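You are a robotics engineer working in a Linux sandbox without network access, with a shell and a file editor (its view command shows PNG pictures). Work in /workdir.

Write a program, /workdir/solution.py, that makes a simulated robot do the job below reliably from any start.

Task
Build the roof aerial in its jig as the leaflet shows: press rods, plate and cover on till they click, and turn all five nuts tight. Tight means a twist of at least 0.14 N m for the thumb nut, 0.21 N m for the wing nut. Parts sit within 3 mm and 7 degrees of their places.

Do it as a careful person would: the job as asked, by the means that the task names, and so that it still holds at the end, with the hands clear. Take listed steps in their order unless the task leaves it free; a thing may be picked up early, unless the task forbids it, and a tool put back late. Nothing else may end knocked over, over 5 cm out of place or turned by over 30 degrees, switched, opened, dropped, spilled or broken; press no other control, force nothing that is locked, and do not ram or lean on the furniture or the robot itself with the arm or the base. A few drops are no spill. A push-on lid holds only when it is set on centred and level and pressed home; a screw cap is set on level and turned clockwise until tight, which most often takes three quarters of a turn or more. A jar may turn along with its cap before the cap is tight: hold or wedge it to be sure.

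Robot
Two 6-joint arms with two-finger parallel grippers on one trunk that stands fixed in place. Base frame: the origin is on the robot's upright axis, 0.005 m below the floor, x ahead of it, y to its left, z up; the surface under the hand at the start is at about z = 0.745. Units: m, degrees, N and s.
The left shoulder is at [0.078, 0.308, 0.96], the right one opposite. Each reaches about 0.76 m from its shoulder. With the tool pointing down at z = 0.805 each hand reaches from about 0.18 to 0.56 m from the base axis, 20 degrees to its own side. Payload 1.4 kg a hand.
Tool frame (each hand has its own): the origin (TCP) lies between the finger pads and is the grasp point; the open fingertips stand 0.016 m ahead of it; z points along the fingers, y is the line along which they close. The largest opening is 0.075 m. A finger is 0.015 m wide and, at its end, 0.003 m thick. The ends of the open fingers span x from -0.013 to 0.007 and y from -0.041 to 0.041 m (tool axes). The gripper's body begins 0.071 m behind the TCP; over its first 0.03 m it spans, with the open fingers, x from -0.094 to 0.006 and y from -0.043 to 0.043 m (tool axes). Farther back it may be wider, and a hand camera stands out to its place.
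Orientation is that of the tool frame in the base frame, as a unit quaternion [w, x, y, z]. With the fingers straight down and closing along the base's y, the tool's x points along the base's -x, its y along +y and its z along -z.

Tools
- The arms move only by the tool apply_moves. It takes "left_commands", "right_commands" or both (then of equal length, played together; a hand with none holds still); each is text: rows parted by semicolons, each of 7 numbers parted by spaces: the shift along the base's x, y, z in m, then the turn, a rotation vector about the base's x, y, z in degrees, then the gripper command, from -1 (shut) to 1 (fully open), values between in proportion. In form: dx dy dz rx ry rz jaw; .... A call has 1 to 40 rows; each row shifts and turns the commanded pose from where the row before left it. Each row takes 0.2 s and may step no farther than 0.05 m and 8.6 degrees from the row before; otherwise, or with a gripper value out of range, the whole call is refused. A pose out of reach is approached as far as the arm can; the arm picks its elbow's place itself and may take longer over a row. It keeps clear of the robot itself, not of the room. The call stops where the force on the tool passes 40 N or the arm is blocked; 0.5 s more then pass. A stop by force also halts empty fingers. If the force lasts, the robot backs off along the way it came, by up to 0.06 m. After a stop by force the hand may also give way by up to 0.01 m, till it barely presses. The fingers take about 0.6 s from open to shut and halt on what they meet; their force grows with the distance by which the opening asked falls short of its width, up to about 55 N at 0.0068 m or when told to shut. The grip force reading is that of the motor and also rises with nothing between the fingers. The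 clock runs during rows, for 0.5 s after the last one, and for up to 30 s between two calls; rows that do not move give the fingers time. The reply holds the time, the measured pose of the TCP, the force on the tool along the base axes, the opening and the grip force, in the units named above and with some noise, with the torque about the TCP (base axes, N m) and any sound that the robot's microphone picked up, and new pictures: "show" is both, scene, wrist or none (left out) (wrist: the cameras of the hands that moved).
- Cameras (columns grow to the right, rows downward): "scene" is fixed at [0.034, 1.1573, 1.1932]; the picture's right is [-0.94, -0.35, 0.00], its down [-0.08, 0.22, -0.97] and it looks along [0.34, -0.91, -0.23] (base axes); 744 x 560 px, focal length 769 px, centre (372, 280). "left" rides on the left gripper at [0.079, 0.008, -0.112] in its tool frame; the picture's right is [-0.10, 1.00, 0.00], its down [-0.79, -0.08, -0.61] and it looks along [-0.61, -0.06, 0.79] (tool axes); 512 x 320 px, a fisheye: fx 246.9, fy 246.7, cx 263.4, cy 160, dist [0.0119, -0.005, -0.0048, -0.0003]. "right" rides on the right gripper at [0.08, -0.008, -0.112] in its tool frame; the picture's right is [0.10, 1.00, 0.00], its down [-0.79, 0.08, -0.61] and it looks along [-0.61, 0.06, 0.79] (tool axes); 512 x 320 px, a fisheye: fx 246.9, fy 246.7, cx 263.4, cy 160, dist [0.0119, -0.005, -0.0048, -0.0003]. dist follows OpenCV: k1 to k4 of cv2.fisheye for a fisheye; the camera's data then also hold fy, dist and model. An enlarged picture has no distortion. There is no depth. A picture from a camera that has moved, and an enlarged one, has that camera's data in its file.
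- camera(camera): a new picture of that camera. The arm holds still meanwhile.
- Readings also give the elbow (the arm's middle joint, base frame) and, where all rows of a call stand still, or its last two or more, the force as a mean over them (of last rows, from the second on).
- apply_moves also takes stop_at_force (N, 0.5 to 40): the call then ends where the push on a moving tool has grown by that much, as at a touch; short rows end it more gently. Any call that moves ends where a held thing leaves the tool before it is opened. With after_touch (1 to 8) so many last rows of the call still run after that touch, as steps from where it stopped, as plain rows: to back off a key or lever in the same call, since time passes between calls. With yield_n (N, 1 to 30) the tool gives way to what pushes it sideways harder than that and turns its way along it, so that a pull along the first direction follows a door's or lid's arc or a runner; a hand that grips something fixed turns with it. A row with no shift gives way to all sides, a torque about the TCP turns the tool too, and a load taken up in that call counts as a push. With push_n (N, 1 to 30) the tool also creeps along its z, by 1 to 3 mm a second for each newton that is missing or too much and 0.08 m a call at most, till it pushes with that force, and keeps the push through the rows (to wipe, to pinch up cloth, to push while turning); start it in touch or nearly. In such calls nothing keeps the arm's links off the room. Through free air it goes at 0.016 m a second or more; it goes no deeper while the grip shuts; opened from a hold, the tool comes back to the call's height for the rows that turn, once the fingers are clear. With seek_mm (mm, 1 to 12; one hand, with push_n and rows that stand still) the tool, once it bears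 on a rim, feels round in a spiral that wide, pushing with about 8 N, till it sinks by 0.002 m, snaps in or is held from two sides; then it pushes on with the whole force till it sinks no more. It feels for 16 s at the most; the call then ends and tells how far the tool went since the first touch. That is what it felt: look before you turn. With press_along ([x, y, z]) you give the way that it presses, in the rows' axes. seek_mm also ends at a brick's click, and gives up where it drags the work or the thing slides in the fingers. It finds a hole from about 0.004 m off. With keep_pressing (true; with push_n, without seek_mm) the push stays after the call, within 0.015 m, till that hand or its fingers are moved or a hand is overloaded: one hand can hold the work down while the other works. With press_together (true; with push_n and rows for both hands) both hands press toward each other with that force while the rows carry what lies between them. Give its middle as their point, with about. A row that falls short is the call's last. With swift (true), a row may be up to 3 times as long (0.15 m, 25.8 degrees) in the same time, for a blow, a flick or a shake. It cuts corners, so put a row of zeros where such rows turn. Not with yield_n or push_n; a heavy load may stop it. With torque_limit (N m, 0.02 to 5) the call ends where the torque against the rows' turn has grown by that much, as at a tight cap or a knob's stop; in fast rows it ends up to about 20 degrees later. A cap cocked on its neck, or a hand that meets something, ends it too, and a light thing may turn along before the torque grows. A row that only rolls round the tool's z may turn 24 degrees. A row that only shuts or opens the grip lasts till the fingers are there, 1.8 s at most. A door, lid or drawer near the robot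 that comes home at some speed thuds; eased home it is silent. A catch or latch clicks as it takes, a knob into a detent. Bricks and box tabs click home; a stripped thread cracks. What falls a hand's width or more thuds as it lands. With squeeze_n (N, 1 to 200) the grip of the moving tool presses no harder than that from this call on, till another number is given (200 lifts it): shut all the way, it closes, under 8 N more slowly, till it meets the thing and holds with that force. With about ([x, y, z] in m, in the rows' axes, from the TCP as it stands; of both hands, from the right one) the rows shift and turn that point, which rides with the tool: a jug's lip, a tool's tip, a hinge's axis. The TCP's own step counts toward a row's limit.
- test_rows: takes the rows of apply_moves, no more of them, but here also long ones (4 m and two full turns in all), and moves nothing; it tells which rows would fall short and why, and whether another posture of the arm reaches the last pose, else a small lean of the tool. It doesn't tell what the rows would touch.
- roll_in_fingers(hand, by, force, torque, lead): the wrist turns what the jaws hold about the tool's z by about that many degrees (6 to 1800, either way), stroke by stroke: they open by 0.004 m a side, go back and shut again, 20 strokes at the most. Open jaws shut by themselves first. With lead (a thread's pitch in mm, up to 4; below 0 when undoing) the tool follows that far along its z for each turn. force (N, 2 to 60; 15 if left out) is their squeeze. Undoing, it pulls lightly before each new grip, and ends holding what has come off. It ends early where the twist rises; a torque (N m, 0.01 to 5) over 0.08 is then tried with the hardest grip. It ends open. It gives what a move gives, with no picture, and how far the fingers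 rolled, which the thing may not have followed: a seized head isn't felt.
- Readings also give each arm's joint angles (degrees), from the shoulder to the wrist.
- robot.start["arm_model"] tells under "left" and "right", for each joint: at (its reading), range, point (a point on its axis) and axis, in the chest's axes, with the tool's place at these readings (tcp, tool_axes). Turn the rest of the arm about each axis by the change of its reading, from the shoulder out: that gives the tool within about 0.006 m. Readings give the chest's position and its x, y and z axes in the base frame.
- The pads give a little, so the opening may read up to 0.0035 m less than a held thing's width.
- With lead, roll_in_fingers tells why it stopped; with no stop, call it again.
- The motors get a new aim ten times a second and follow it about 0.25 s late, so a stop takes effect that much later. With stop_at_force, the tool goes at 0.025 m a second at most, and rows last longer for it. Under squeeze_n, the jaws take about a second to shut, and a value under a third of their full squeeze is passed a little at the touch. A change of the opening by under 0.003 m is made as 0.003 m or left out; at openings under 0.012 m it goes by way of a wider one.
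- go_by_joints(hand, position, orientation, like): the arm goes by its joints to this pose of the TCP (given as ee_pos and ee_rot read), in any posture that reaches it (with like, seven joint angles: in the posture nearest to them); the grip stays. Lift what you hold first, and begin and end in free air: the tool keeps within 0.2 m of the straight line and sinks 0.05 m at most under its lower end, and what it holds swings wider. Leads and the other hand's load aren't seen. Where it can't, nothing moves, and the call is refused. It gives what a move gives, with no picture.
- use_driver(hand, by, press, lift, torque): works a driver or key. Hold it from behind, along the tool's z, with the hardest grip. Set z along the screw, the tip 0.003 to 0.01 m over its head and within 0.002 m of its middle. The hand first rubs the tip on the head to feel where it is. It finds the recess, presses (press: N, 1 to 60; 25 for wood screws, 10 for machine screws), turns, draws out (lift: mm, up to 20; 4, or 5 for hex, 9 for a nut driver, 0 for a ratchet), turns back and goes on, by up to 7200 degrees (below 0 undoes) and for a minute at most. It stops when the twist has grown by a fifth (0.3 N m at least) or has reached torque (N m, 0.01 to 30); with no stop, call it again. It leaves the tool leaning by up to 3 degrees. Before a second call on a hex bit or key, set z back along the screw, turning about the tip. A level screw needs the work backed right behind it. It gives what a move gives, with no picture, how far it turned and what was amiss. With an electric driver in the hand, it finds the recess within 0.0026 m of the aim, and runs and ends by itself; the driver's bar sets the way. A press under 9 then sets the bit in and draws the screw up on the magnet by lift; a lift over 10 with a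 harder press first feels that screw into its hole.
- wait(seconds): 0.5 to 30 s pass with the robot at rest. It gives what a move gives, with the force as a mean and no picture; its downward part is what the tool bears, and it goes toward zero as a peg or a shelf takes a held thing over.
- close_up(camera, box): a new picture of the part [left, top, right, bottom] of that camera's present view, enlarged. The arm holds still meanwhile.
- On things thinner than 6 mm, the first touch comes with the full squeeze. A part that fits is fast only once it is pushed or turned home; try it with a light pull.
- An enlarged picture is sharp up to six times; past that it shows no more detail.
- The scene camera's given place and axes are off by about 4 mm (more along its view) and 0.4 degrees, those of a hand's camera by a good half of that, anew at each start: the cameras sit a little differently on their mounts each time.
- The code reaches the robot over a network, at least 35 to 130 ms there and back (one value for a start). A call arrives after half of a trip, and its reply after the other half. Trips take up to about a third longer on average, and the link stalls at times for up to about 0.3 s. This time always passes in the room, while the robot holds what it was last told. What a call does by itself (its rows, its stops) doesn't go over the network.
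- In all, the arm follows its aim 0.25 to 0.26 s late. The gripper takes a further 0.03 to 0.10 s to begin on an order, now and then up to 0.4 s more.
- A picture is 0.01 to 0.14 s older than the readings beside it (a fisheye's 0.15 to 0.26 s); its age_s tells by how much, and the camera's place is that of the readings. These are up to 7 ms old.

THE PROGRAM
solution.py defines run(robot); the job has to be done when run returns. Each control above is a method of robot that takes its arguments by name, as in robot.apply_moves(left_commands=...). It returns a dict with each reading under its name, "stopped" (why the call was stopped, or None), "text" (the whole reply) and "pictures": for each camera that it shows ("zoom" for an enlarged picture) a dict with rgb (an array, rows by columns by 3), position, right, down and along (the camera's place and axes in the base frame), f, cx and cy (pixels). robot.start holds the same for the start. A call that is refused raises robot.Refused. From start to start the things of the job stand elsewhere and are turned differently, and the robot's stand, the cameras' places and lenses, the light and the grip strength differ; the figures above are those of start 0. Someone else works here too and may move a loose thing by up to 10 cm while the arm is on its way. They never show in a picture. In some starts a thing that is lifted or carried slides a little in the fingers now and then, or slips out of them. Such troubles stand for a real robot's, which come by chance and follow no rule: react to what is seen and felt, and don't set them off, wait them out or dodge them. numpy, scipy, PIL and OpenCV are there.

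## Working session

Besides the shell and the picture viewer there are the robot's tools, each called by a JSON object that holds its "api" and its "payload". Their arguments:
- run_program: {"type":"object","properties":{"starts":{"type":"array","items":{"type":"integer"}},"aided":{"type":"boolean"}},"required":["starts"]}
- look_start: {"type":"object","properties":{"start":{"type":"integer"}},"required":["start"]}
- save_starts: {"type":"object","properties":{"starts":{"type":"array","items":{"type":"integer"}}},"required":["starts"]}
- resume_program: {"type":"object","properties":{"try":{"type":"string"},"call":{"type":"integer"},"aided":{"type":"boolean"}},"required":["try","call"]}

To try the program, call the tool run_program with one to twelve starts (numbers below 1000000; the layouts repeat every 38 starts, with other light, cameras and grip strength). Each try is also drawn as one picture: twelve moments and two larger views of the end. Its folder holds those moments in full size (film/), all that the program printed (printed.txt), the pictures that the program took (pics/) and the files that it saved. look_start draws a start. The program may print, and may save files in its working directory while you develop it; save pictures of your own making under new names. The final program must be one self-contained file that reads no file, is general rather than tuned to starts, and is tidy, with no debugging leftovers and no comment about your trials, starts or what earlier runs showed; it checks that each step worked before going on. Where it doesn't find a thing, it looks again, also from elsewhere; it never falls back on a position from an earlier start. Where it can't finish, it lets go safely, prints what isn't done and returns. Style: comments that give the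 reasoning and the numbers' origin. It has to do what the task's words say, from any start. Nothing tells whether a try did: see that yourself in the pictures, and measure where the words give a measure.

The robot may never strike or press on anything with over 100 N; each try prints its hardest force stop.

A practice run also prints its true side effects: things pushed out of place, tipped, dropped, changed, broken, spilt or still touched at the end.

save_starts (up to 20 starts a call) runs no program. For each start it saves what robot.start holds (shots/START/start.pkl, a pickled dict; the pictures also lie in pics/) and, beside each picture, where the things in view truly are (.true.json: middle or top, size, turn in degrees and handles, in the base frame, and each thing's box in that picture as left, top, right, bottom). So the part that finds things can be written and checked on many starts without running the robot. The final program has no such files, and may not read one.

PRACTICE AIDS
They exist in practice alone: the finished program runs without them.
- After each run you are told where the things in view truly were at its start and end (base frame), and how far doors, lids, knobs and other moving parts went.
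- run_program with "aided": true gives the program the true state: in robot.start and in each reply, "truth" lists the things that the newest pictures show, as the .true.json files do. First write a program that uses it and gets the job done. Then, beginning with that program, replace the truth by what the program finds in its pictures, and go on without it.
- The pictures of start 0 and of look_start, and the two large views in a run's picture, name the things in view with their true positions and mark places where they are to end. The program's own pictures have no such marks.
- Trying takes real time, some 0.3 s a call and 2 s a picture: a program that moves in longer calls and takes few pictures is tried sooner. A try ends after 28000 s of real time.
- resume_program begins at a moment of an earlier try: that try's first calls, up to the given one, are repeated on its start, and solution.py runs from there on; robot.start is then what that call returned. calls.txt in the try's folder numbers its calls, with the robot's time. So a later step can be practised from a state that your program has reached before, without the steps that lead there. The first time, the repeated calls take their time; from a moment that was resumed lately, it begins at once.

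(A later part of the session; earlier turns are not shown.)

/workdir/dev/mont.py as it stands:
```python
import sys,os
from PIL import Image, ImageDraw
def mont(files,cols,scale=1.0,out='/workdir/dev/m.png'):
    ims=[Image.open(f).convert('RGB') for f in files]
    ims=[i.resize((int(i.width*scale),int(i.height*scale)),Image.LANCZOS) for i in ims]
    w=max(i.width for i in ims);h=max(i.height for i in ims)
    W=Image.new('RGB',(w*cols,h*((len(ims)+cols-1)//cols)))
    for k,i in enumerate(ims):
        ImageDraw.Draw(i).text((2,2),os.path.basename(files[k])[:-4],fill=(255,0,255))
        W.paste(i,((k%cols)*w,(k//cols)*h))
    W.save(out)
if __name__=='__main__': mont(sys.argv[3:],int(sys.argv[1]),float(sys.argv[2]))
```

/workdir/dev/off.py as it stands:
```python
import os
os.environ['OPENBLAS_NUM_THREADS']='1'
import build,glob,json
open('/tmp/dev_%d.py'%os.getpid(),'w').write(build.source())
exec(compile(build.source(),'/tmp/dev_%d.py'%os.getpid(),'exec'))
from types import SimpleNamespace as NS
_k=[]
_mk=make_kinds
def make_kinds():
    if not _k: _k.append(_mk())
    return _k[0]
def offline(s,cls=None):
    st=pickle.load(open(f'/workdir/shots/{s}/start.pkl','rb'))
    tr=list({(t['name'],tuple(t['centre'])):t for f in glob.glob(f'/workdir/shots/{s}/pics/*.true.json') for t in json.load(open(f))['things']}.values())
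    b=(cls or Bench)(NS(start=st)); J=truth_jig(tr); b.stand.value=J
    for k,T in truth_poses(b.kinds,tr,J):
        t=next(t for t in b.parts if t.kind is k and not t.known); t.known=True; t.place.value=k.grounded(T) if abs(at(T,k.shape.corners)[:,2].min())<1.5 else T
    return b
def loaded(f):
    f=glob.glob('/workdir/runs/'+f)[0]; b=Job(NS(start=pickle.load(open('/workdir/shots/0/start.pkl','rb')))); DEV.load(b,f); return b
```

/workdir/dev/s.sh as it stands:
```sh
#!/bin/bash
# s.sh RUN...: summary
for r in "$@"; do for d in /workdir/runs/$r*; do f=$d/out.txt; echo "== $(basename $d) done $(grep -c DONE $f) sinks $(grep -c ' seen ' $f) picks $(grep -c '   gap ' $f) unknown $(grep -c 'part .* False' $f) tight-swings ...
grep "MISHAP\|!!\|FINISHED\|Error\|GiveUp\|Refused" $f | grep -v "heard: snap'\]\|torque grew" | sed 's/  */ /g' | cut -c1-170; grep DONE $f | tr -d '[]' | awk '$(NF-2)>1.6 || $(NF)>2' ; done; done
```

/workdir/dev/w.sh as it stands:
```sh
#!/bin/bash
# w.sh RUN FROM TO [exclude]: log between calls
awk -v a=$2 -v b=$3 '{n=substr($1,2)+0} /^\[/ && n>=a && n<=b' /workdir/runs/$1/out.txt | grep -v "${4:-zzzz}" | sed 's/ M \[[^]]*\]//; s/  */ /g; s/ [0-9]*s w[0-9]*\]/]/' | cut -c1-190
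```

{"api": "run_program", "payload": {"starts": [40,55,49,50,42,48,41,56], "aided": true}}

```text
start 40: the program ran to its end; ended at 1761 s after 1071 calls; force stops 0; side effects: none; picture: runs/050_start40/film.png
truly, at the start (base frame, m): dipole loop middle [0.46, -0.386, 0.775], turned -92.0 degrees; balun board middle [0.616, 0.191, 0.776], turned -2.0 degrees; reflector grid middle [0.457, -0.465, 0.817], turned 88.0 degrees; nylon washer middle [0.387, -0.196, 0.771], turned -92.0 degrees; mast saddle middle [0.544, -0.262, 0.766], turned -92.0 degrees; mast strap middle [0.606, -0.264, 0.777], turned -92.0 degrees; short director rod middle [0.402, 0.375, 0.772], turned -92.0 degrees; short director rod middle [0.697, 0.276, 0.767], turned 40.0 degrees; medium director rod middle [0.4, 0.299, 0.772], turned -92.0 degrees; medium director rod middle [0.571, 0.331, 0.772], turned -92.0 degrees; medium director rod middle [0.404, 0.413, 0.772], turned -92.0 degrees; long director rod middle [0.401, 0.337, 0.772], turned -92.0 degrees; long director rod middle [0.572, 0.369, 0.772], turned -92.0 degrees; terminal plate middle [0.383, 0.222, 0.776], turned -20.0 degrees; thumb nut middle [0.594, 0.031, 0.767], turned -141.0 degrees; terminal cover middle [0.373, 0.026, 0.774], turned -88.0 degrees
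truly, at the end (base frame, m): dipole loop middle [0.47, -0.072, 0.814], turned -93.0 degrees; balun board middle [0.473, -0.05, 0.82], turned -92.0 degrees; reflector grid middle [0.467, -0.167, 0.849], turned -93.0 degrees; nylon washer middle [0.466, -0.187, 0.811], turned -152.0 degrees; mast saddle middle [0.463, -0.274, 0.812], turned 88.0 degrees; mast strap middle [0.464, -0.273, 0.827], turned -92.0 degrees; short director rod middle [0.483, 0.234, 0.806], turned -92.0 degrees; short director rod middle [0.481, 0.196, 0.806], turned -92.0 degrees; medium director rod middle [0.478, 0.12, 0.806], turned -92.0 degrees; medium director rod middle [0.477, 0.082, 0.806], turned -92.0 degrees; medium director rod middle [0.48, 0.158, 0.806], turned -92.0 degrees; long director rod middle [0.475, 0.044, 0.806], turned -92.0 degrees; long director rod middle [0.474, 0.006, 0.806], turned -92.0 degrees; terminal plate middle [0.472, -0.05, 0.81], turned 88.0 degrees; thumb nut middle [0.493, -0.05, 0.827], turned -72.0 degrees; thumb nut middle [0.451, -0.049, 0.827], turned -2.0 degrees
At the plate: it has slipped from the fingers.
At the plate: it has fallen.
At the washer: no finger reaches it.
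At the washer: no finger reaches it.
At the washer: no finger reaches it.
At the washer: no finger reaches it.
At the washer: no finger reaches it.
At the washer: no finger reaches it.
At the washer: no finger reaches it.
At the washer: no finger reaches it.

start 55: the program ran to its end; ended at 1516 s after 937 calls; force stops 0; side effects: none; picture: runs/050_start55/film.png
truly, at the start (base frame, m): dipole loop middle [0.384, -0.438, 0.769], turned -91.0 degrees; balun board middle [0.528, 0.141, 0.77], turned -1.0 degrees; reflector grid middle [0.383, -0.517, 0.811], turned 89.0 degrees; nylon washer middle [0.307, -0.25, 0.765], turned -91.0 degrees; mast saddle middle [0.466, -0.313, 0.76], turned -91.0 degrees; mast strap middle [0.528, -0.314, 0.772], turned -91.0 degrees; short director rod middle [0.311, 0.321, 0.766], turned -91.0 degrees; short director rod middle [0.48, 0.242, 0.766], turned -91.0 degrees; medium director rod middle [0.568, 0.363, 0.761], turned -96.0 degrees; medium director rod middle [0.481, 0.28, 0.766], turned -91.0 degrees; medium director rod middle [0.348, 0.369, 0.761], turned 97.0 degrees; long director rod middle [0.268, 0.244, 0.761], turned -134.0 degrees; long director rod middle [0.481, 0.318, 0.766], turned -91.0 degrees; terminal plate middle [0.258, 0.126, 0.77], turned -1.0 degrees; thumb nut middle [0.527, 0.056, 0.761], turned -91.0 degrees; thumb nut middle [0.362, -0.043, 0.761], turned 176.0 degrees
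truly, at the end (base frame, m): dipole loop middle [0.388, -0.124, 0.809], turned -91.0 degrees; balun board middle [0.39, -0.102, 0.815], turned -91.0 degrees; reflector grid middle [0.387, -0.219, 0.843], turned -92.0 degrees; nylon washer middle [0.387, -0.24, 0.805], turned -45.0 degrees; mast saddle middle [0.385, -0.326, 0.806], turned -91.0 degrees; mast strap middle [0.385, -0.326, 0.822], turned 89.0 degrees; short director rod middle [0.393, 0.144, 0.801], turned -91.0 degrees; short director rod middle [0.394, 0.182, 0.801], turned -91.0 degrees; medium director rod middle [0.392, 0.068, 0.801], turned 89.0 degrees; medium director rod middle [0.393, 0.106, 0.801], turned -91.0 degrees; medium director rod middle [0.391, 0.03, 0.801], turned 89.0 degrees; long director rod middle [0.39, -0.046, 0.801], turned 89.0 degrees; long director rod middle [0.391, -0.008, 0.801], turned -91.0 degrees; terminal plate middle [0.389, -0.102, 0.805], turned -91.0 degrees; thumb nut middle [0.41, -0.103, 0.822], turned -50.0 degrees; terminal cover middle [0.389, -0.102, 0.82], turned -91.0 degrees
At the wing nut: it has moved.
At the wing nut: it has moved.

start 49: the program ran to its end; ended at 1555 s after 1090 calls; force stops 0; side effects: none; picture: runs/050_start49/film.png
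truly, at the start (base frame, m): dipole loop middle [0.432, -0.299, 0.759], turned -93.0 degrees; balun board middle [0.599, 0.275, 0.76], turned -3.0 degrees; reflector grid middle [0.428, -0.378, 0.801], turned 87.0 degrees; nylon washer middle [0.362, -0.108, 0.755], turned -93.0 degrees; mast saddle middle [0.519, -0.177, 0.75], turned -93.0 degrees; mast strap middle [0.581, -0.18, 0.762], turned -93.0 degrees; short director rod middle [0.388, 0.462, 0.756], turned -93.0 degrees; short director rod middle [0.554, 0.377, 0.756], turned -93.0 degrees; medium director rod middle [0.678, 0.366, 0.751], turned -30.0 degrees; medium director rod middle [0.556, 0.415, 0.756], turned -93.0 degrees; medium director rod middle [0.426, 0.562, 0.742], turned -75.0 degrees; long director rod middle [0.291, 0.439, 0.751], turned 175.0 degrees; long director rod middle [0.558, 0.453, 0.756], turned -93.0 degrees; terminal plate middle [0.359, 0.26, 0.76], turned -3.0 degrees; thumb nut middle [0.578, 0.003, 0.751], turned 128.0 degrees; terminal cover middle [0.35, 0.076, 0.758], turned 64.0 degrees
truly, at the end (base frame, m): dipole loop middle [0.449, 0.015, 0.798], turned -93.0 degrees; balun board middle [0.451, 0.037, 0.804], turned -93.0 degrees; reflector grid middle [0.444, -0.08, 0.833], turned -94.0 degrees; nylon washer middle [0.443, -0.1, 0.795], turned -93.0 degrees; mast saddle middle [0.438, -0.186, 0.796], turned -93.0 degrees; mast strap middle [0.438, -0.186, 0.812], turned -93.0 degrees; short director rod middle [0.466, 0.321, 0.79], turned -93.0 degrees; short director rod middle [0.464, 0.283, 0.79], turned -93.0 degrees; medium director rod middle [0.458, 0.169, 0.79], turned 87.0 degrees; medium director rod middle [0.462, 0.245, 0.79], turned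 -93.0 degrees; medium director rod middle [0.46, 0.207, 0.79], turned -93.0 degrees; long director rod middle [0.453, 0.093, 0.79], turned 87.0 degrees; long director rod middle [0.455, 0.131, 0.79], turned -93.0 degrees; terminal plate middle [0.45, 0.038, 0.794], turned 87.0 degrees; thumb nut middle [0.471, 0.036, 0.812], turned 180.0 degrees; terminal cover middle [0.45, 0.038, 0.81], turned 87.0 degrees
At the saddle: it has moved.

start 50: the program ran to its end; ended at 1269 s after 925 calls; force stops 0; side effects: none; picture: runs/050_start50/film.png
truly, at the start (base frame, m): dipole loop middle [0.456, -0.258, 0.776], turned -86.0 degrees; balun board middle [0.552, 0.332, 0.777], turned 4.0 degrees; reflector grid middle [0.462, -0.337, 0.818], turned 94.0 degrees; nylon washer middle [0.364, -0.077, 0.772], turned -86.0 degrees; mast saddle middle [0.528, -0.126, 0.767], turned -86.0 degrees; mast strap middle [0.589, -0.122, 0.779], turned -86.0 degrees; short director rod middle [0.321, 0.493, 0.773], turned -86.0 degrees; short director rod middle [0.471, 0.544, 0.768], turned 87.0 degrees; medium director rod middle [0.326, 0.417, 0.773], turned -86.0 degrees; medium director rod middle [0.493, 0.466, 0.773], turned -86.0 degrees; medium director rod middle [0.318, 0.531, 0.773], turned -86.0 degrees; long director rod middle [0.323, 0.455, 0.773], turned -86.0 degrees; long director rod middle [0.626, 0.438, 0.768], turned -155.0 degrees; terminal plate middle [0.319, 0.317, 0.777], turned 17.0 degrees; thumb nut middle [0.55, 0.142, 0.768], turned 97.0 degrees; thumb nut middle [0.457, 0.084, 0.768], turned -134.0 degrees
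truly, at the end (base frame, m): dipole loop middle [0.434, 0.055, 0.815], turned -86.0 degrees; balun board middle [0.433, 0.077, 0.821], turned -86.0 degrees; reflector grid middle [0.441, -0.039, 0.85], turned -87.0 degrees; nylon washer middle [0.443, -0.06, 0.812], turned -162.0 degrees; mast saddle middle [0.448, -0.146, 0.813], turned 94.0 degrees; mast strap middle [0.447, -0.146, 0.829], turned -86.0 degrees; short director rod middle [0.415, 0.361, 0.807], turned -86.0 degrees; short director rod middle [0.417, 0.323, 0.807], turned -86.0 degrees; medium director rod middle [0.422, 0.247, 0.807], turned -87.0 degrees; medium director rod middle [0.425, 0.209, 0.807], turned -86.0 degrees; medium director rod middle [0.42, 0.285, 0.807], turned -86.0 degrees; long director rod middle [0.427, 0.171, 0.807], turned -86.0 degrees; long director rod middle [0.43, 0.133, 0.807], turned -87.0 degrees; terminal plate middle [0.434, 0.078, 0.811], turned 94.0 degrees; thumb nut middle [0.413, 0.076, 0.829], turned -101.0 degrees; terminal cover middle [0.434, 0.078, 0.827], turned 94.0 degrees

start 42: the program ran to its end; ended at 961 s after 436 calls; force stops 0; side effects: none; picture: runs/050_start42/film.png
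truly, at the start (base frame, m): dipole loop middle [0.441, -0.461, 0.759], turned -94.0 degrees; balun board middle [0.616, 0.11, 0.76], turned -4.0 degrees; reflector grid middle [0.435, -0.54, 0.801], turned 86.0 degrees; nylon washer middle [0.374, -0.269, 0.755], turned -94.0 degrees; mast saddle middle [0.529, -0.34, 0.75], turned -94.0 degrees; mast strap middle [0.591, -0.345, 0.762], turned -94.0 degrees; short director rod middle [0.409, 0.301, 0.756], turned -94.0 degrees; short director rod middle [0.573, 0.213, 0.756], turned -94.0 degrees; medium director rod middle [0.404, 0.225, 0.756], turned -94.0 degrees; medium director rod middle [0.576, 0.251, 0.756], turned -94.0 degrees; medium director rod middle [0.412, 0.339, 0.756], turned -94.0 degrees; long director rod middle [0.406, 0.263, 0.756], turned -94.0 degrees; long director rod middle [0.634, 0.329, 0.751], turned 64.0 degrees; terminal plate middle [0.319, 0.11, 0.76], turned -22.0 degrees; thumb nut middle [0.529, -0.092, 0.751], turned -169.0 degrees; terminal cover middle [0.344, -0.052, 0.758], turned 174.0 degrees
truly, at the end (base frame, m): dipole loop middle [0.441, -0.461, 0.759], turned -94.0 degrees; balun board middle [0.616, 0.11, 0.76], turned -4.0 degrees; reflector grid middle [0.435, -0.54, 0.801], turned 86.0 degrees; nylon washer middle [0.374, -0.269, 0.755], turned -94.0 degrees; mast saddle middle [0.529, -0.34, 0.75], turned -94.0 degrees; mast strap middle [0.591, -0.345, 0.762], turned -94.0 degrees; short director rod middle [0.484, 0.159, 0.79], turned -94.0 degrees; short director rod middle [0.481, 0.121, 0.79], turned -96.0 degrees; medium director rod middle [0.479, 0.083, 0.79], turned -94.0 degrees; medium director rod middle [0.476, 0.045, 0.79], turned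 -94.0 degrees; medium director rod middle [0.412, 0.339, 0.756], turned -94.0 degrees; long director rod middle [0.406, 0.263, 0.756], turned -94.0 degrees; long director rod middle [0.634, 0.329, 0.751], turned 64.0 degrees; terminal plate middle [0.319, 0.11, 0.76], turned -22.0 degrees; thumb nut middle [0.485, -0.156, 0.751], turned 85.0 degrees; thumb nut middle [0.36, 0.041, 0.751], turned -78.0 degrees
At the medium rod: it has moved.

start 48: the program ran to its end; ended at 1476 s after 1040 calls; force stops 0; side effects: none; picture: runs/050_start48/film.png
truly, at the start (base frame, m): dipole loop middle [0.436, -0.426, 0.777], turned -87.0 degrees; balun board middle [0.535, 0.163, 0.778], turned 3.0 degrees; reflector grid middle [0.44, -0.505, 0.819], turned 93.0 degrees; nylon washer middle [0.344, -0.244, 0.773], turned -87.0 degrees; mast saddle middle [0.636, -0.374, 0.768], turned -107.0 degrees; mast strap middle [0.57, -0.291, 0.78], turned -87.0 degrees; short director rod middle [0.305, 0.325, 0.774], turned -87.0 degrees; short director rod middle [0.479, 0.26, 0.774], turned -87.0 degrees; medium director rod middle [0.309, 0.249, 0.774], turned -87.0 degrees; medium director rod middle [0.477, 0.298, 0.774], turned -87.0 degrees; medium director rod middle [0.254, 0.413, 0.76], turned 66.0 degrees; long director rod middle [0.307, 0.287, 0.774], turned -87.0 degrees; long director rod middle [0.457, 0.419, 0.763], turned 93.0 degrees; terminal plate middle [0.29, 0.13, 0.778], turned 51.0 degrees; thumb nut middle [0.356, -0.072, 0.769], turned 95.0 degrees; thumb nut middle [0.318, -0.086, 0.769], turned -138.0 degrees
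truly, at the end (base frame, m): dipole loop middle [0.415, -0.111, 0.816], turned -87.0 degrees; balun board middle [0.414, -0.09, 0.822], turned -87.0 degrees; reflector grid middle [0.422, -0.207, 0.851], turned -87.0 degrees; nylon washer middle [0.423, -0.227, 0.813], turned -132.0 degrees; mast saddle middle [0.428, -0.313, 0.814], turned -87.0 degrees; mast strap middle [0.428, -0.313, 0.83], turned -86.0 degrees; short director rod middle [0.4, 0.156, 0.808], turned -87.0 degrees; short director rod middle [0.398, 0.194, 0.808], turned -87.0 degrees; medium director rod middle [0.405, 0.08, 0.808], turned -87.0 degrees; medium director rod middle [0.403, 0.118, 0.808], turned -87.0 degrees; medium director rod middle [0.407, 0.043, 0.808], turned 92.0 degrees; long director rod middle [0.409, 0.005, 0.808], turned -87.0 degrees; long director rod middle [0.412, -0.033, 0.808], turned 93.0 degrees; terminal plate middle [0.415, -0.089, 0.812], turned -87.0 degrees; thumb nut middle [0.394, -0.09, 0.829], turned -85.0 degrees; thumb nut middle [0.436, -0.088, 0.829], turned -49.0 degrees
At the medium rod: it has moved.
At the medium rod: the fingers missed it.
At the medium rod: the fingers missed it.
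At the medium rod: the fingers missed it.
At the medium rod: the fingers missed it.
At the medium rod: the fingers missed it.

start 41: the program ran to its end; ended at 1165 s after 855 calls; force stops 0; side effects: none; picture: runs/050_start41/film.png
truly, at the start (base frame, m): dipole loop middle [0.385, -0.278, 0.764], turned -90.0 degrees; balun board middle [0.523, 0.304, 0.765], turned 0.0 degrees; reflector grid middle [0.384, -0.357, 0.806], turned 90.0 degrees; nylon washer middle [0.306, -0.09, 0.76], turned -90.0 degrees; mast saddle middle [0.465, -0.151, 0.755], turned -90.0 degrees; mast strap middle [0.527, -0.152, 0.767], turned -90.0 degrees; short director rod middle [0.304, 0.481, 0.761], turned -90.0 degrees; short director rod middle [0.473, 0.404, 0.761], turned -90.0 degrees; medium director rod middle [0.303, 0.405, 0.761], turned -90.0 degrees; medium director rod middle [0.473, 0.442, 0.761], turned -90.0 degrees; medium director rod middle [0.304, 0.519, 0.761], turned -90.0 degrees; long director rod middle [0.303, 0.443, 0.761], turned -90.0 degrees; long director rod middle [0.486, 0.536, 0.756], turned -98.0 degrees; terminal plate middle [0.263, 0.264, 0.765], turned 166.0 degrees; thumb nut middle [0.347, 0.136, 0.756], turned 29.0 degrees; thumb nut middle [0.49, 0.063, 0.756], turned -115.0 degrees
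truly, at the end (base frame, m): dipole loop middle [0.386, 0.037, 0.803], turned -90.0 degrees; balun board middle [0.386, 0.059, 0.809], turned -91.0 degrees; reflector grid middle [0.386, -0.058, 0.838], turned -90.0 degrees; nylon washer middle [0.385, -0.079, 0.8], turned -134.0 degrees; mast saddle middle [0.384, -0.165, 0.801], turned -90.0 degrees; mast strap middle [0.384, -0.165, 0.817], turned 90.0 degrees; short director rod middle [0.388, 0.305, 0.795], turned -91.0 degrees; short director rod middle [0.388, 0.343, 0.795], turned -91.0 degrees; medium director rod middle [0.387, 0.191, 0.795], turned -91.0 degrees; medium director rod middle [0.387, 0.229, 0.795], turned -91.0 degrees; medium director rod middle [0.387, 0.267, 0.795], turned -91.0 degrees; long director rod middle [0.387, 0.153, 0.795], turned -90.0 degrees; long director rod middle [0.386, 0.115, 0.795], turned 90.0 degrees; terminal plate middle [0.386, 0.059, 0.799], turned 90.0 degrees; thumb nut middle [0.407, 0.059, 0.816], turned -152.0 degrees; thumb nut middle [0.365, 0.059, 0.816], turned 65.0 degrees

start 56: the program ran to its end; ended at 1546 s after 1116 calls; force stops 0; side effects: none; picture: runs/050_start56/film.png
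truly, at the start (base frame, m): dipole loop middle [0.498, -0.328, 0.775], turned -94.0 degrees; balun board middle [0.672, 0.244, 0.776], turned -4.0 degrees; reflector grid middle [0.493, -0.407, 0.817], turned 86.0 degrees; nylon washer middle [0.431, -0.136, 0.771], turned -94.0 degrees; mast saddle middle [0.33, -0.202, 0.766], turned -100.0 degrees; mast strap middle [0.648, -0.211, 0.778], turned -94.0 degrees; short director rod middle [0.464, 0.434, 0.772], turned -94.0 degrees; short director rod middle [0.629, 0.347, 0.772], turned -94.0 degrees; medium director rod middle [0.459, 0.358, 0.772], turned -94.0 degrees; medium director rod middle [0.631, 0.385, 0.772], turned -94.0 degrees; medium director rod middle [0.467, 0.472, 0.772], turned -94.0 degrees; long director rod middle [0.496, 0.513, 0.758], turned 86.0 degrees; long director rod middle [0.709, 0.481, 0.767], turned 103.0 degrees; terminal plate middle [0.424, 0.277, 0.776], turned -106.0 degrees; thumb nut middle [0.659, 0.059, 0.767], turned -46.0 degrees; thumb nut middle [0.667, 0.133, 0.767], turned -131.0 degrees
truly, at the end (base frame, m): dipole loop middle [0.519, -0.015, 0.815], turned -94.0 degrees; balun board middle [0.52, 0.007, 0.821], turned -95.0 degrees; reflector grid middle [0.513, -0.109, 0.849], turned -94.0 degrees; nylon washer middle [0.511, -0.13, 0.811], turned -93.0 degrees; mast saddle middle [0.502, -0.218, 0.813], turned -89.0 degrees; mast strap middle [0.505, -0.216, 0.829], turned -94.0 degrees; short director rod middle [0.54, 0.291, 0.807], turned -94.0 degrees; short director rod middle [0.537, 0.253, 0.807], turned -95.0 degrees; medium director rod middle [0.535, 0.215, 0.807], turned -94.0 degrees; medium director rod middle [0.53, 0.139, 0.807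], turned -94.0 degrees; medium director rod middle [0.532, 0.177, 0.807], turned -94.0 degrees; long director rod middle [0.527, 0.101, 0.807], turned 86.0 degrees; long director rod middle [0.524, 0.063, 0.807], turned 86.0 degrees; terminal plate middle [0.52, 0.008, 0.811], turned -94.0 degrees; thumb nut middle [0.541, 0.006, 0.829], turned -134.0 degrees; terminal cover middle [0.52, 0.008, 0.826], turned 86.0 degrees
```

```bash
cd /workdir/dev; ./s.sh 050 | cut -c1-140
```

```text
== 050_start40 done 20 sinks 39 picks 30 unknown 0 tight-swings 1
[487 696s w1153] !! apply_moves ['stopped in row 7 (left hand): the held thing left the tool; the commanded pose is now the measured one']
[490 697s w1156] MISHAP it has slipped from the fingers
[491 698s w1156] MISHAP it has fallen
[776 1138s w2049] MISHAP no finger reaches it
[779 1171s w2140] MISHAP no finger reaches it
[782 1203s w2228] MISHAP no finger reaches it
[785 1234s w2312] MISHAP no finger reaches it
[788 1267s w2392] MISHAP no finger reaches it
[791 1299s w2475] MISHAP no finger reaches it
[794 1331s w2559] MISHAP no finger reaches it
[797 1363s w2642] MISHAP no finger reaches it
[1071 1761s w3461] FINISHED
== 050_start41 done 20 sinks 22 picks 27 unknown 0 tight-swings 2
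[855 1165s w2127] FINISHED
== 050_start42 done 4 sinks 7 picks 5 unknown 0 tight-swings 0
[416 624s w1179] MISHAP it has moved
 if time.time()>DEV.limit or os.path.exists('/workdir/STOP'): raise RuntimeError('time limit')
RuntimeError: time limit
== 050_start48 done 20 sinks 33 picks 34 unknown 0 tight-swings 4
[200 273s w631] MISHAP it has moved
[308 468s w934] MISHAP the fingers missed it
[318 481s w967] MISHAP the fingers missed it
[330 496s w1002] MISHAP the fingers missed it
[340 509s w1030] MISHAP the fingers missed it
[350 523s w1057] MISHAP the fingers missed it
[1040 1476s w2710] FINISHED
== 050_start49 done 20 sinks 33 picks 32 unknown 0 tight-swings 1
[926 1284s w2317] MISHAP it has moved
[1090 1554s w2748] FINISHED
853 1186s w2069 DONE reflector 2.1 1.5 0.5
== 050_start50 done 20 sinks 26 picks 28 unknown 0 tight-swings 2
[925 1269s w2324] FINISHED
== 050_start55 done 20 sinks 22 picks 29 unknown 0 tight-swings 1
[826 1090s w2027] MISHAP it has moved
[889 1308s w2438] MISHAP it has moved
[937 1516s w2788] FINISHED
== 050_start56 done 20 sinks 39 picks 33 unknown 0 tight-swings 1
[1116 1546s w2718] FINISHED
```

```bash
cd /workdir/dev; sed -n 60,87p devtools.py; grep -n "STEP 1[6-9]" ../runs/050_start56/out.txt; awk '/STEP 16/{on=1} /STEP 18/{on=0} on' ../runs/050_start56/out.txt | grep -v "swing\|lift\|settle\|fit " | sed 's/ M \[[^]]*\]//; s/  */ /g; s/ [0-9]*s w[0-9]*\]/]/' | cut -c1-130
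```

```text
class Spy:
    def __init__(s,r): s.r=r; s.start=r.start; s.Refused=r.Refused; s.log=[]; s.seen={}; s.truth=r.start.get('truth',[]); s.fix()
    def fix(s):
        if 'scene' not in s.start.get('pictures',{}):
            f='/workdir/shots/%s/start.pkl'%os.getcwd().split('start')[-1]
            old=pickle.load(open(f if os.path.exists(f) else '/workdir/shots/0/start.pkl','rb'))
            s.start={**old,**s.start,'pictures':old['pictures']}
    def __getattr__(s,n):
        def f(**k):
            if time.time()>DEV.limit or os.path.exists('/workdir/STOP'): raise RuntimeError('time limit')
            r=getattr(s.r,n)(**k); DEV.calls+=1; DEV.t=r.get('time_s',DEV.t); s.truth=r.get('truth',s.truth)
            odd=[l for l in r['text'].split('\n') if not re.match(r'(left|right)(_| joints)|chest|time_s|stops so far',l)] if n not in('camera','close_up') else []
            odd=[l for l in odd if not l.startswith('stops so far')]
            if odd: DEV.say('  !!',n,odd)
            return r
        return f
def truth_jig(truth):
    g=lambda n:[t for t in truth if t['name']==n][0]
    bal,dip=g('balun board'),g('dipole loop'); d=np.subtract(bal['centre'],dip['centre'])
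    J=turn(Z*(bearing(d)-bearing([136,582.6]))); J[:3,3]=np.multiply(dip['centre'],1000)-at(J,[0,-342.6,0]); J[2,3]=bal['foot_top_z'][0]*1000-10
    return J
NAMES={'short director rod':'short rod','medium director rod':'medium rod','long director rod':'long rod','terminal plate':'plate','terminal cover':'cover','dipole loop':'dipole','balun board':'balun','thumb nut':'thumb nut','reflector grid':'reflector','nylon washer':'washer','mast saddle':'saddle','mast strap':'strap','wing nut':'wing nut'}
def truth_poses(kinds,truth,J):
    for t in truth:
        if t['name'] in NAMES:
            k=kinds[NAMES[t['name']]]
            yield k,inv(J)@shift(*np.multiply(t['centre'],1000))@turn(Z*t['yaw'])@turn(Y*t['tilt'])@shift(*-k.shape.middle)
def _rel(s,t,seat,a=None):
968:[888 1260s w2242] STEP 16 saddle
991:[911 1288s w2282] STEP 17 strap
1023:[942 1324s w2355] STEP 18 wing nut
1136:[1044 1451s w2570] STEP 19 wing nut
[888] STEP 16 saddle
[888] plan saddle 1.21 right final [-176.2 -227.1 -0. ] -> [ 0. -228.1 48. ] up 0 0 w 24.0 tip [-16. -0. 3.] lean 0 0
[895] gap 23.2 24.0 58.9
[901] seen [-2.9 -1.2 31.3 -0.1 0.4 0.2] F [-0.8, -0.1, -1.4] gap 23.2
[907] sink 23 [-0.7 0.5 22. 0.3 0. -0. ] F [-2.0, -0.9, -0.8] gap 23.2
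[908] sink 1 [-0.9 -0. 1. 0. 0.2 -0. ] F [-0.9, -0.7, 0.3] gap 23.2
[911] end [-0.5 -0.5 1.1 -0.3 -0.3 0. ]
[911] DONE saddle [0.7 1.1 0.4]
[911] STEP 17 strap
[911] plan strap 2.38 right final [ 141.4 -214. 10. ] -> [ 0. -228.1 62. ] up 1 0 w 25.94 tip [ 1.2 -1.9 5.4] lean 20 19
[918] gap 24.9 25.94 59.4
[924] seen [-1.1 -0.9 17.7 -0.1 0.1 0. ] F [0.8, -0.7, -0.4] gap 24.9
[930] sink 9 [ 0.7 1.1 14.4 0. -0.3 0.2] F [-0.9, -0.5, 2.6] gap 24.5
[933] seen [ 2.2 0.9 16.6 0.5 -5.9 -1.4] F [2.0, 0.0, -0.5] gap 23.4
[938] sink 9 [-0.7 -0.4 6.7 -0.1 0.2 -0.1] F [1.3, 1.0, -0.9] gap 23.4
[939] sink 1 [-0.2 -0.7 2.9 -0.2 -0.2 -0.1] F [-1.8, 1.0, 1.3] gap 23.4
[942] end [ 0.2 -1.1 0.9 0.3 -0.6 0.1]
[942] DONE strap [1.2 0.9 0.7]
```

```bash
cd /workdir/runs/050_start56; ls f09[4-9]*saddle* f1*saddle* | tr '\n' ' ' | cut -c1-900; python ../../dev/mont.py 3 0.7 $(ls f0911*saddle* f0942*saddle* f0942*strap*; ls f1*saddle* | tail -2; ls f1*strap* | tail -1)
```

```text
f0942_431_saddle.jpg f0967_441_saddle.jpg f0969_445_saddle.jpg f0978_449_saddle.jpg f0985_453_saddle.jpg f0994_457_saddle.jpg f1003_461_saddle.jpg f1009_465_saddle.jpg f1018_469_saddle.jpg f1026_473_saddle.jpg f1030_477_saddle.jpg f1032_481_saddle.jpg f1039_485_saddle.jpg f1088_499_saddle.jpg f1090_503_saddle.jpg f1099_507_saddle.jpg f1101_511_saddle.jpg f1109_515_saddle.jpg 
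```

View /workdir/dev/m.png

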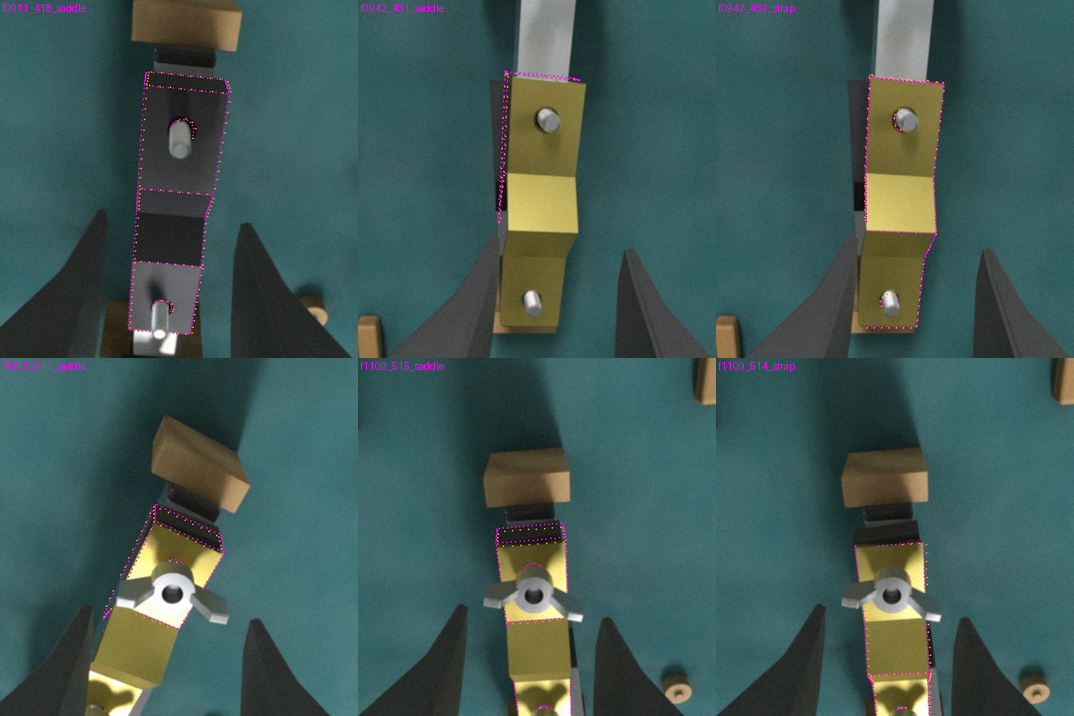

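```bash
cd /workdir/runs/050_start56; ../../dev/w.sh 050_start56 908 943 "swing" | cut -c1-120; ls pics | wc -l; cat ../../dev/cases.py | head -20
```

```text
[908] sink 1 [-0.9 -0. 1. 0. 0.2 -0. ] F [-0.9, -0.7, 0.3] gap 23.2
[909] lift [0. 0. 3.] [ 0. 0. 41.]
[911] fit 417 r jig sc 0.69 len 147 d [0.6 1.2 0.4] [ 0.1 -0.1 -0. ] sur 2.12
[911] fit 418 r saddle sc 0.77 len 357 d [ 0.7 -0.1 0.3] [-0.3 -0.6 0. ] sur 0.8
[911] end [-0.5 -0.5 1.1 -0.3 -0.3 0. ]
[911] DONE saddle [0.7 1.1 0.4]
[911] STEP 17 strap
[911] plan strap 2.38 right final [ 141.4 -214. 10. ] -> [ 0. -228.1 62. ] up 1 0 w 25.94 tip [ 1.2 -1.9 5.4] lean 20 19
[913] fit 419 r strap sc 0.76 len 466 d [-0.3 0.5 0.3] [0.1 0.1 0. ] sur 0.45
[914] settle 0 [ 0.5 -0.4 1.3]
[917] settle 2 [-0.1 0.5 -0. ]
[918] gap 24.9 25.94 59.4
[918] lift [0. 0. 3.] [ 0. 0. 41.]
[920] fit 420 r strap held sc 0.77 len 318 d [-0.4 -0.1 1. ] [ 0.4 -1.2 -1.1] sur 1.49
[922] fit 421 r jig sc 0.61 len 20 d [-1.3 0. -0.1] [-0. 0. -0.] sur 1.73
[922] fit 422 r saddle sc 0.76 len 160 d [-0.8 -0.1 0. ] [-0.5 -0. -0.1] sur 2.01
[922] fit 423 r strap held sc 0.76 len 318 d [-0.2 0.2 0.4] [ 0.2 -0.5 -0.1] sur 1.07
[924] fit 424 r jig sc 0.64 len 16 d [ 0.3 -0. 0.2] [-0. -0. 0.] sur 1.0
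[924] fit 425 r saddle sc 0.74 len 146 d [ 0.4 -0. 0.2] [-0.5 0.1 -0.1] sur 1.71
[924] fit 426 r strap held sc 0.76 len 318 d [-0.1 0.2 0.4] [ 0.1 -0.3 -0. ] sur 0.96
[924] seen [-1.1 -0.9 17.7 -0.1 0.1 0. ] F [0.8, -0.7, -0.4] gap 24.9
[929] settle 4 [-2.1 0.6 -1.2]
[930] sink 9 [ 0.7 1.1 14.4 0. -0.3 0.2] F [-0.9, -0.5, 2.6] gap 24.5
[933] fit 427 r jig sc 0.64 len 16 d [0. 0. 0.2] [-0. -0. 0.] sur 0.81
[933] fit 428 r saddle sc 0.46 len 139 d [-1.1 -1.1 0. ] [-0.4 0.2 0.2] sur 4.26
[933] fit 429 r strap held sc 0.77 len 302 d [ 1.5 0.5 -1.2] [ 0.4 -6.7 -1.5] sur 16.64
[933] seen [ 2.2 0.9 16.6 0.5 -5.9 -1.4] F [2.0, 0.0, -0.5] gap 23.4
[937] settle 4 [-0.2 -0.1 -0.5]
[938] sink 9 [-0.7 -0.4 6.7 -0.1 0.2 -0.1] F [1.3, 1.0, -0.9] gap 23.4
[939] sink 1 [-0.2 -0.7 2.9 -0.2 -0.2 -0.1] F [-1.8, 1.0, 1.3] gap 23.4
[940] lift [0. 0. 3.] [ 0. 0. 41.]
[942] fit 430 r jig sc 0.7 len 50 d [ 0.4 -0.7 0.2] [ 0. -0. -0.] sur 1.31
[942] fit 431 r saddle sc 0.25 len 130 d [-0.2 0.4 -0.1] [ 0. -0. -0.1] sur None
[942] fit 432 r strap sc 0.82 len 311 d [ 0.5 -0.8 -2.1] [ 0.5 -0.5 0.3] sur 1.19
[942] end [ 0.2 -1.1 0.9 0.3 -0.6 0.1]
[942] DONE strap [1.2 0.9 0.7]
[942] STEP 18 wing nut
[942] plan wing nut 6.13 right via [ -94.4 -242.5 10.3] -> [-136.8 -152.7 6.7] up 118 88 w 32.6 tip [ 0. -1.9 14.7] lean
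[942] plan wing nut 4.14 right via [-119.3 -181.3 6.7] -> [ -65. -278. 2.8] up 88 25 w 32.6 tip [ 0. -3.5 12. ] lean 28 
534
from off import *
from PIL import Image
def pics(run):
    """call -> (file, side)"""
    d='/workdir/runs/'+run; n=3; out={}
    side={}; cur='left'
    for l in open(d+'/out.txt'):
        m=re.match(r'\[(\d+) \S+ \S+\] +(?:swing (left|right))',l)
        if m: side[int(m[1])]=m[2]
    files=sorted(glob.glob(d+'/pics/*.png'),key=lambda f:int(os.path.basename(f).split('_')[0]))
    files=[f for f in files if not os.path.basename(f).startswith('000_')]
    k=0
    for l in open(d+'/calls.txt'):
        w=l.split()
        if not w[0].isdigit(): continue
        c=int(w[0])
        if w[3] in('close_up','camera') and k<len(files): out[c]=(files[k],cur); k+=1
        cur=side.get(c,cur)
    return out
class Fake:
```

```bash
cd /workdir/runs/050_start56; python ../../dev/mont.py 3 0.75 f0913*strap* f0924*saddle* f0933*saddle*; grep -n "def saddle_shape" -A16 ../../dev/src/25_parts.py
```

```text
130:def saddle_shape():
131-    return Shape(mirrored_profile([(0, 0), (0, 3.5), (14, 13.7), (46, 13.7), (46, 0)]),
132-                 [hole((34 * s, 0, 13.7), 3.5) for s in SIDES])
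133-
134-
135-def strap_shape():
136-    return Shape(mirrored_profile([(0, 14.5), (0, 17.5), (15.2, 3), (15.2, 0)])
137-                 + mirrored_profile([(15.2, 0), (15.2, 3), (46, 3), (46, 0)]),
138-                 [hole((34 * s, 0, 3), 3.5) for s in SIDES])
139-
140-
```

View /workdir/dev/m.png

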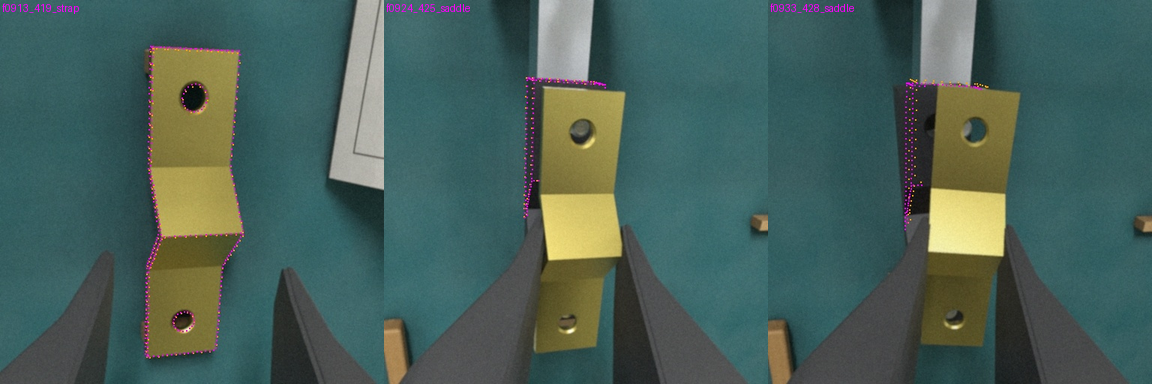

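```bash
cd /workdir/dev; grep -n "STEP\|DONE" ../runs/050_start42/out.txt | tail -4 | cut -c1-80;  ./w.sh 050_start42 190 420 "swing\|jig\|settle" | grep -v "fit " | cut -c1-130 | awk 'NR<14 || NR%12==0' | head -40
```

```text
369:[343 467s w876] STEP 3 medium rod
433:[411 587s w1079] DONE medium rod [0.8 1.5 0.7]
434:[411 587s w1079] STEP 4 medium rod
490:    b.take_step(STEPS[k:])
[190] blob 106 [ -75. -352.] 0 None [('medium rod', 0.21, 237, 46, 0)]
[190] aim right [ 35. -240. 62.] -0.12 [-6.7 36.9 73.3 61.3 -1.2 0.5] 0.0
[194] blob 108 [ 75. -339.] 0 None [('medium rod', 0.37, 262, 71, 0)]
[194] aim right [ 155. -240. 62.] 0.05 [-6.4 45.5 61.6 49.4 -0.6 -0. ] 0.0
[197] aim right [-165. -420. 62.] -0.26 [-36.8 25.6 93.5 66.7 -4.7 30.7] 0.0
[201] blob 111 [ -74. -349.] 0 None [('medium rod', 0.35, 247, 66, 0)]
[202] blob 112 [ -78. -375.] 0 None [('medium rod', 0.29, 241, 72, 0)]
[202] aim right [ -65. -420. 62.] -0.17 [-32.8 33. 79.9 64.3 0.5 26.6] 0.0
[206] blob 114 [ -75. -340.] 0 None [('medium rod', 0.25, 245, 46, 0)]
[207] blob 115 [ 74. -345.] 0 None [('medium rod', 0.39, 236, 68, 0)]
[207] aim right [ 35. -420. 62.] 0.02 [-20.5 41. 69.5 56.9 -13. 17.1] 0.0
[211] blob 117 [ 74. -348.] 0 None [('medium rod', 0.31, 255, 63, 0)]
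[212] blob 118 [ 75. -330.] 0 None [('medium rod', 0.31, 286, 54, 23)]
[226] part medium rod (array([ 85.1, 377.6, 13. ]), 'z0 -0.1 tilt 1 yaw -180')
[226] part saddle (array([ 78.2, -214.2, 6.8]), 'z0 -0.1 tilt 0 yaw -180')
[226] plan short rod 1.61 left final [ 85.1 339.5 0. ] -> [ 0. 279.6 36. ] up 0 0 w 16.0 tip [-0. -1.9 14.8] lean 20 20
[261] DONE short rod [1.2 1.3 0.6]
[287] sink -0 [-1.2 0.5 5.8 0.1 0.2 -0. ] F [0.2, -0.3, 5.7] gap 15.0
[309] plan medium rod NONE [ 14.6 -114. 11.4 -0.6 4. -178.3]
[341] lift [0. 0. 3.] [ 0. 0. 41.]
[363] plan medium rod 1.62 left final [ 85.2 377.4 0. ] -> [ 0. 165.6 36. ] up 1 0 w 16.0 tip [-0. -1.9 14.8] lean 20 20
[407] !! apply_moves ['heard: snap']
[416] aim right [ 14.7 -114.4 8. ] 1.65 [ 30.3 10.2 131.7 9.8 -32.8 -22.7] 0.25
```

```bash
cd /workdir/runs/050_start42; grep "blob.*\[('medium rod'" out.txt | awk -F"medium rod', " '$2+0>0.45' | sed 's/  */ /g' | cut -c1-150 | head -20; grep "part .*rod" out.txt | sed 's/  */ /g'; ls m*.jpg | head -20 | tr '\n' ' '; ls f*B*rod* | head -30 | tr '\n' ' '
```

```text
[38 58s w145] blob 24 [ 95. 378.] 0 None [('medium rod', 0.79, 255, 92, 65), ('long rod', 0.25, 255), ('short rod', 0.24, 274)]
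[44 67s w173] blob 28 [-76. 338.] 0 None [('medium rod', 0.75, 245, 93, 76), ('short rod', 0.24, 243), ('long rod', 0.23, 246)]
[54 81s w230] blob 36 [-81. 454.] 53 None [('medium rod', 0.53, 277, 36, 56), ('wing nut', 0.44, 189), ('strap', 0.42, 466)]
[55 81s w237] blob 37 [-100. 456.] 53 None [('medium rod', 0.53, 276, 37, 64), ('wing nut', 0.47, 184), ('strap', 0.47, 466)]
[131 184s w445] blob 81 [-98. 495.] 0 None [('medium rod', 0.58, 249, 71, 91)]
[132 184s w449] blob 82 [-81. 454.] 54 None [('medium rod', 0.5, 200, 32, 52)]
[133 184s w453] blob 83 [-61. 454.] 54 None [('medium rod', 0.51, 200, 33, 53)]
[137 192s w459] blob 85 [ 15. 495.] 0 None [('medium rod', 0.5, 275, 65, 1)]
[138 192s w462] blob 86 [ 50. 495.] 0 None [('medium rod', 0.49, 239, 58, 32)]
[226 294s w598] blob 124 [ 15. -125.] 0 None [('medium rod', 0.62, 189, 86, 72), ('short rod', 0.22, 208), ('long rod', 0.21, 194)]
[424 657s w1348] blob 216 [172. -98.] 2 None [('medium rod', 0.56, 147, 84, 100)]
[425 657s w1420] blob 219 [ -15. -276.] 2 None [('medium rod', 0.49, 203, 74, 57)]
[226 294s w598] part short rod (array([-85.2, 417.3, 13. ]), 'z0 -0.1 tilt 0 yaw 180')
[226 294s w598] part short rod (array([ 85.1, 339.6, 13. ]), 'z0 -0.0 tilt 0 yaw -180')
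[226 294s w598] part medium rod (array([ 14.6, -114.5, 24.4]), 'z0 10.7 tilt 3 yaw -88')
[226 294s w598] part medium rod (array([-85.1, 341.1, 13. ]), 'z0 0.0 tilt 0 yaw -180')
[226 294s w598] part medium rod (array([ 85.1, 377.6, 13. ]), 'z0 -0.1 tilt 1 yaw -180')
[226 294s w598] part long rod (array([-85.4, 378.3, 13. ]), 'z0 -0.1 tilt 0 yaw -180')
[226 294s w598] part long rod (array([136.9, 459.2, 8. ]), 'z0 -0.1 tilt 90 yaw 162')
m0017.jpg m0019.jpg m0020.jpg m0024.jpg m0025.jpg m0031.jpg m0032.jpg m0039.jpg m0046.jpg m0053.jpg m0060.jpg m0061.jpg m0062.jpg m0063.jpg m0064.jpg m0069.jpg m0070.jpg m0078.jpg m0079.jpg m0081.jpg f0019_011_B15mediumrod.jpg f0037_023_B79shortrod.jpg f0038_024_B78mediumrod.jpg f0039_025_B72longrod.jpg f0043_027_B63shortrod.jpg f0044_028_B75mediumrod.jpg f0045_029_B23mediumrod.jpg f0046_030_B56longrod.jpg f0047_031_B51longrod.jpg f0048_032_B38mediumrod.jpg f0052_034_B16longrod.jpg f0053_035_B74longrod.jpg f0054_036_B52mediumrod.jpg f0055_037_B52mediumrod.jpg f0069_045_B31mediumrod.jpg f0077_051_B35mediumrod.jpg f0078_052_B24mediumrod.jpg f0085_057_B26mediumrod.jpg f0086_058_B25mediumrod.jpg f0093_063_B25mediumrod.jpg f0094_064_B24mediumrod.jpg f0095_065_B23mediumrod.jpg f0102_070_B20mediumrod.jpg f0111_073_B43mediumrod.jpg f0112_074_B19mediumrod.jpg f0113_075_B11mediumrod.jpg f0127_079_B42mediumrod.jpg f0131_081_B58mediumrod.jpg f0132_082_B50mediumrod.jpg f0133_083_B51mediumrod.jpg 
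```

```bash
cd /workdir/runs/050_start42; python ../../dev/mont.py 4 0.6 f0043_027* f0045_029* f0046_030* f0048_032* f0054_036* f0131_081* f0132_082* f0226_124*; ../../dev/w.sh 050_start42 39 56 "swing\|jig" | cut -c1-150;  grep -n "OFF_MAT\b.*=\|^TEAL\|def sample" -A1 ../../dev/src/30_view.py; grep -n "chroma" -B2 -A2 ../../dev/src/30_view.py | head -40
```

```text
[39] blob 25 [142. 455.] 0 None [('long rod', 0.72, 335, 93, 55), ('medium rod', 0.23, 332), ('short rod', 0.22, 328)]
[39] aim left [-15. 390. 62.] -0.11 [-6.4 30.5 75. 66. 2.5 -0.8] 0.0
[43] blob 27 [-72. 419.] 0 None [('short rod', 0.63, 153, 99, 78), ('long rod', 0.6, 130), ('medium rod', 0.2, 162)]
[44] blob 28 [-76. 338.] 0 None [('medium rod', 0.75, 245, 93, 76), ('short rod', 0.24, 243), ('long rod', 0.23, 246)]
[45] blob 29 [-15. 458.] 0 None [('medium rod', 0.24, 305, 48, 20), ('long rod', 0.11, 283)]
[46] blob 30 [-75. 378.] 0 None [('long rod', 0.56, 124, 99, 73), ('medium rod', 0.19, 155)]
[47] blob 31 [-41. 375.] 39 None [('long rod', 0.52, 110, 99, 76), ('wing nut', 0.41, 195), ('washer', 0.16, 141)]
[48] blob 32 [-43. 456.] 34 None [('medium rod', 0.38, 150, 27, 57), ('wing nut', 0.28, 189), ('strap', 0.22, 360)]
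[48] aim left [-130. 390. 62.] -0.18 [-6.7 19.3 91.6 70.6 2.3 -0.5] 0.0
[52] blob 34 [-148. 455.] 0 None [('long rod', 0.17, 263, 0, 0), ('medium rod', 0.12, 305)]
[53] blob 35 [-79. 378.] 0 None [('long rod', 0.74, 271, 91, 69), ('medium rod', 0.19, 256), ('short rod', 0.19, 343)]
[54] blob 36 [-81. 454.] 53 None [('medium rod', 0.53, 277, 36, 56), ('wing nut', 0.44, 189), ('strap', 0.42, 466)]
[55] blob 37 [-100. 456.] 53 None [('medium rod', 0.53, 276, 37, 64), ('wing nut', 0.47, 184), ('strap', 0.47, 466)]
[55] aim right [-130. -110. 62.] -0.19 [ 14.9 13.2 99.4 69. -1.2 -21. ] 0.0
37:def sample(image, uv):
38-    """The image's values at pixel positions (a two-dimensional array of them)."""
54-        self.edge_maps = {}
55-        # Green over red and blue over green, as logs: a colour cast only shifts them.
56:        self.chroma = np.diff(np.log(cv2.GaussianBlur(self.rgb, (0, 0), 1) + 6))
57-
58-    @staticmethod
```

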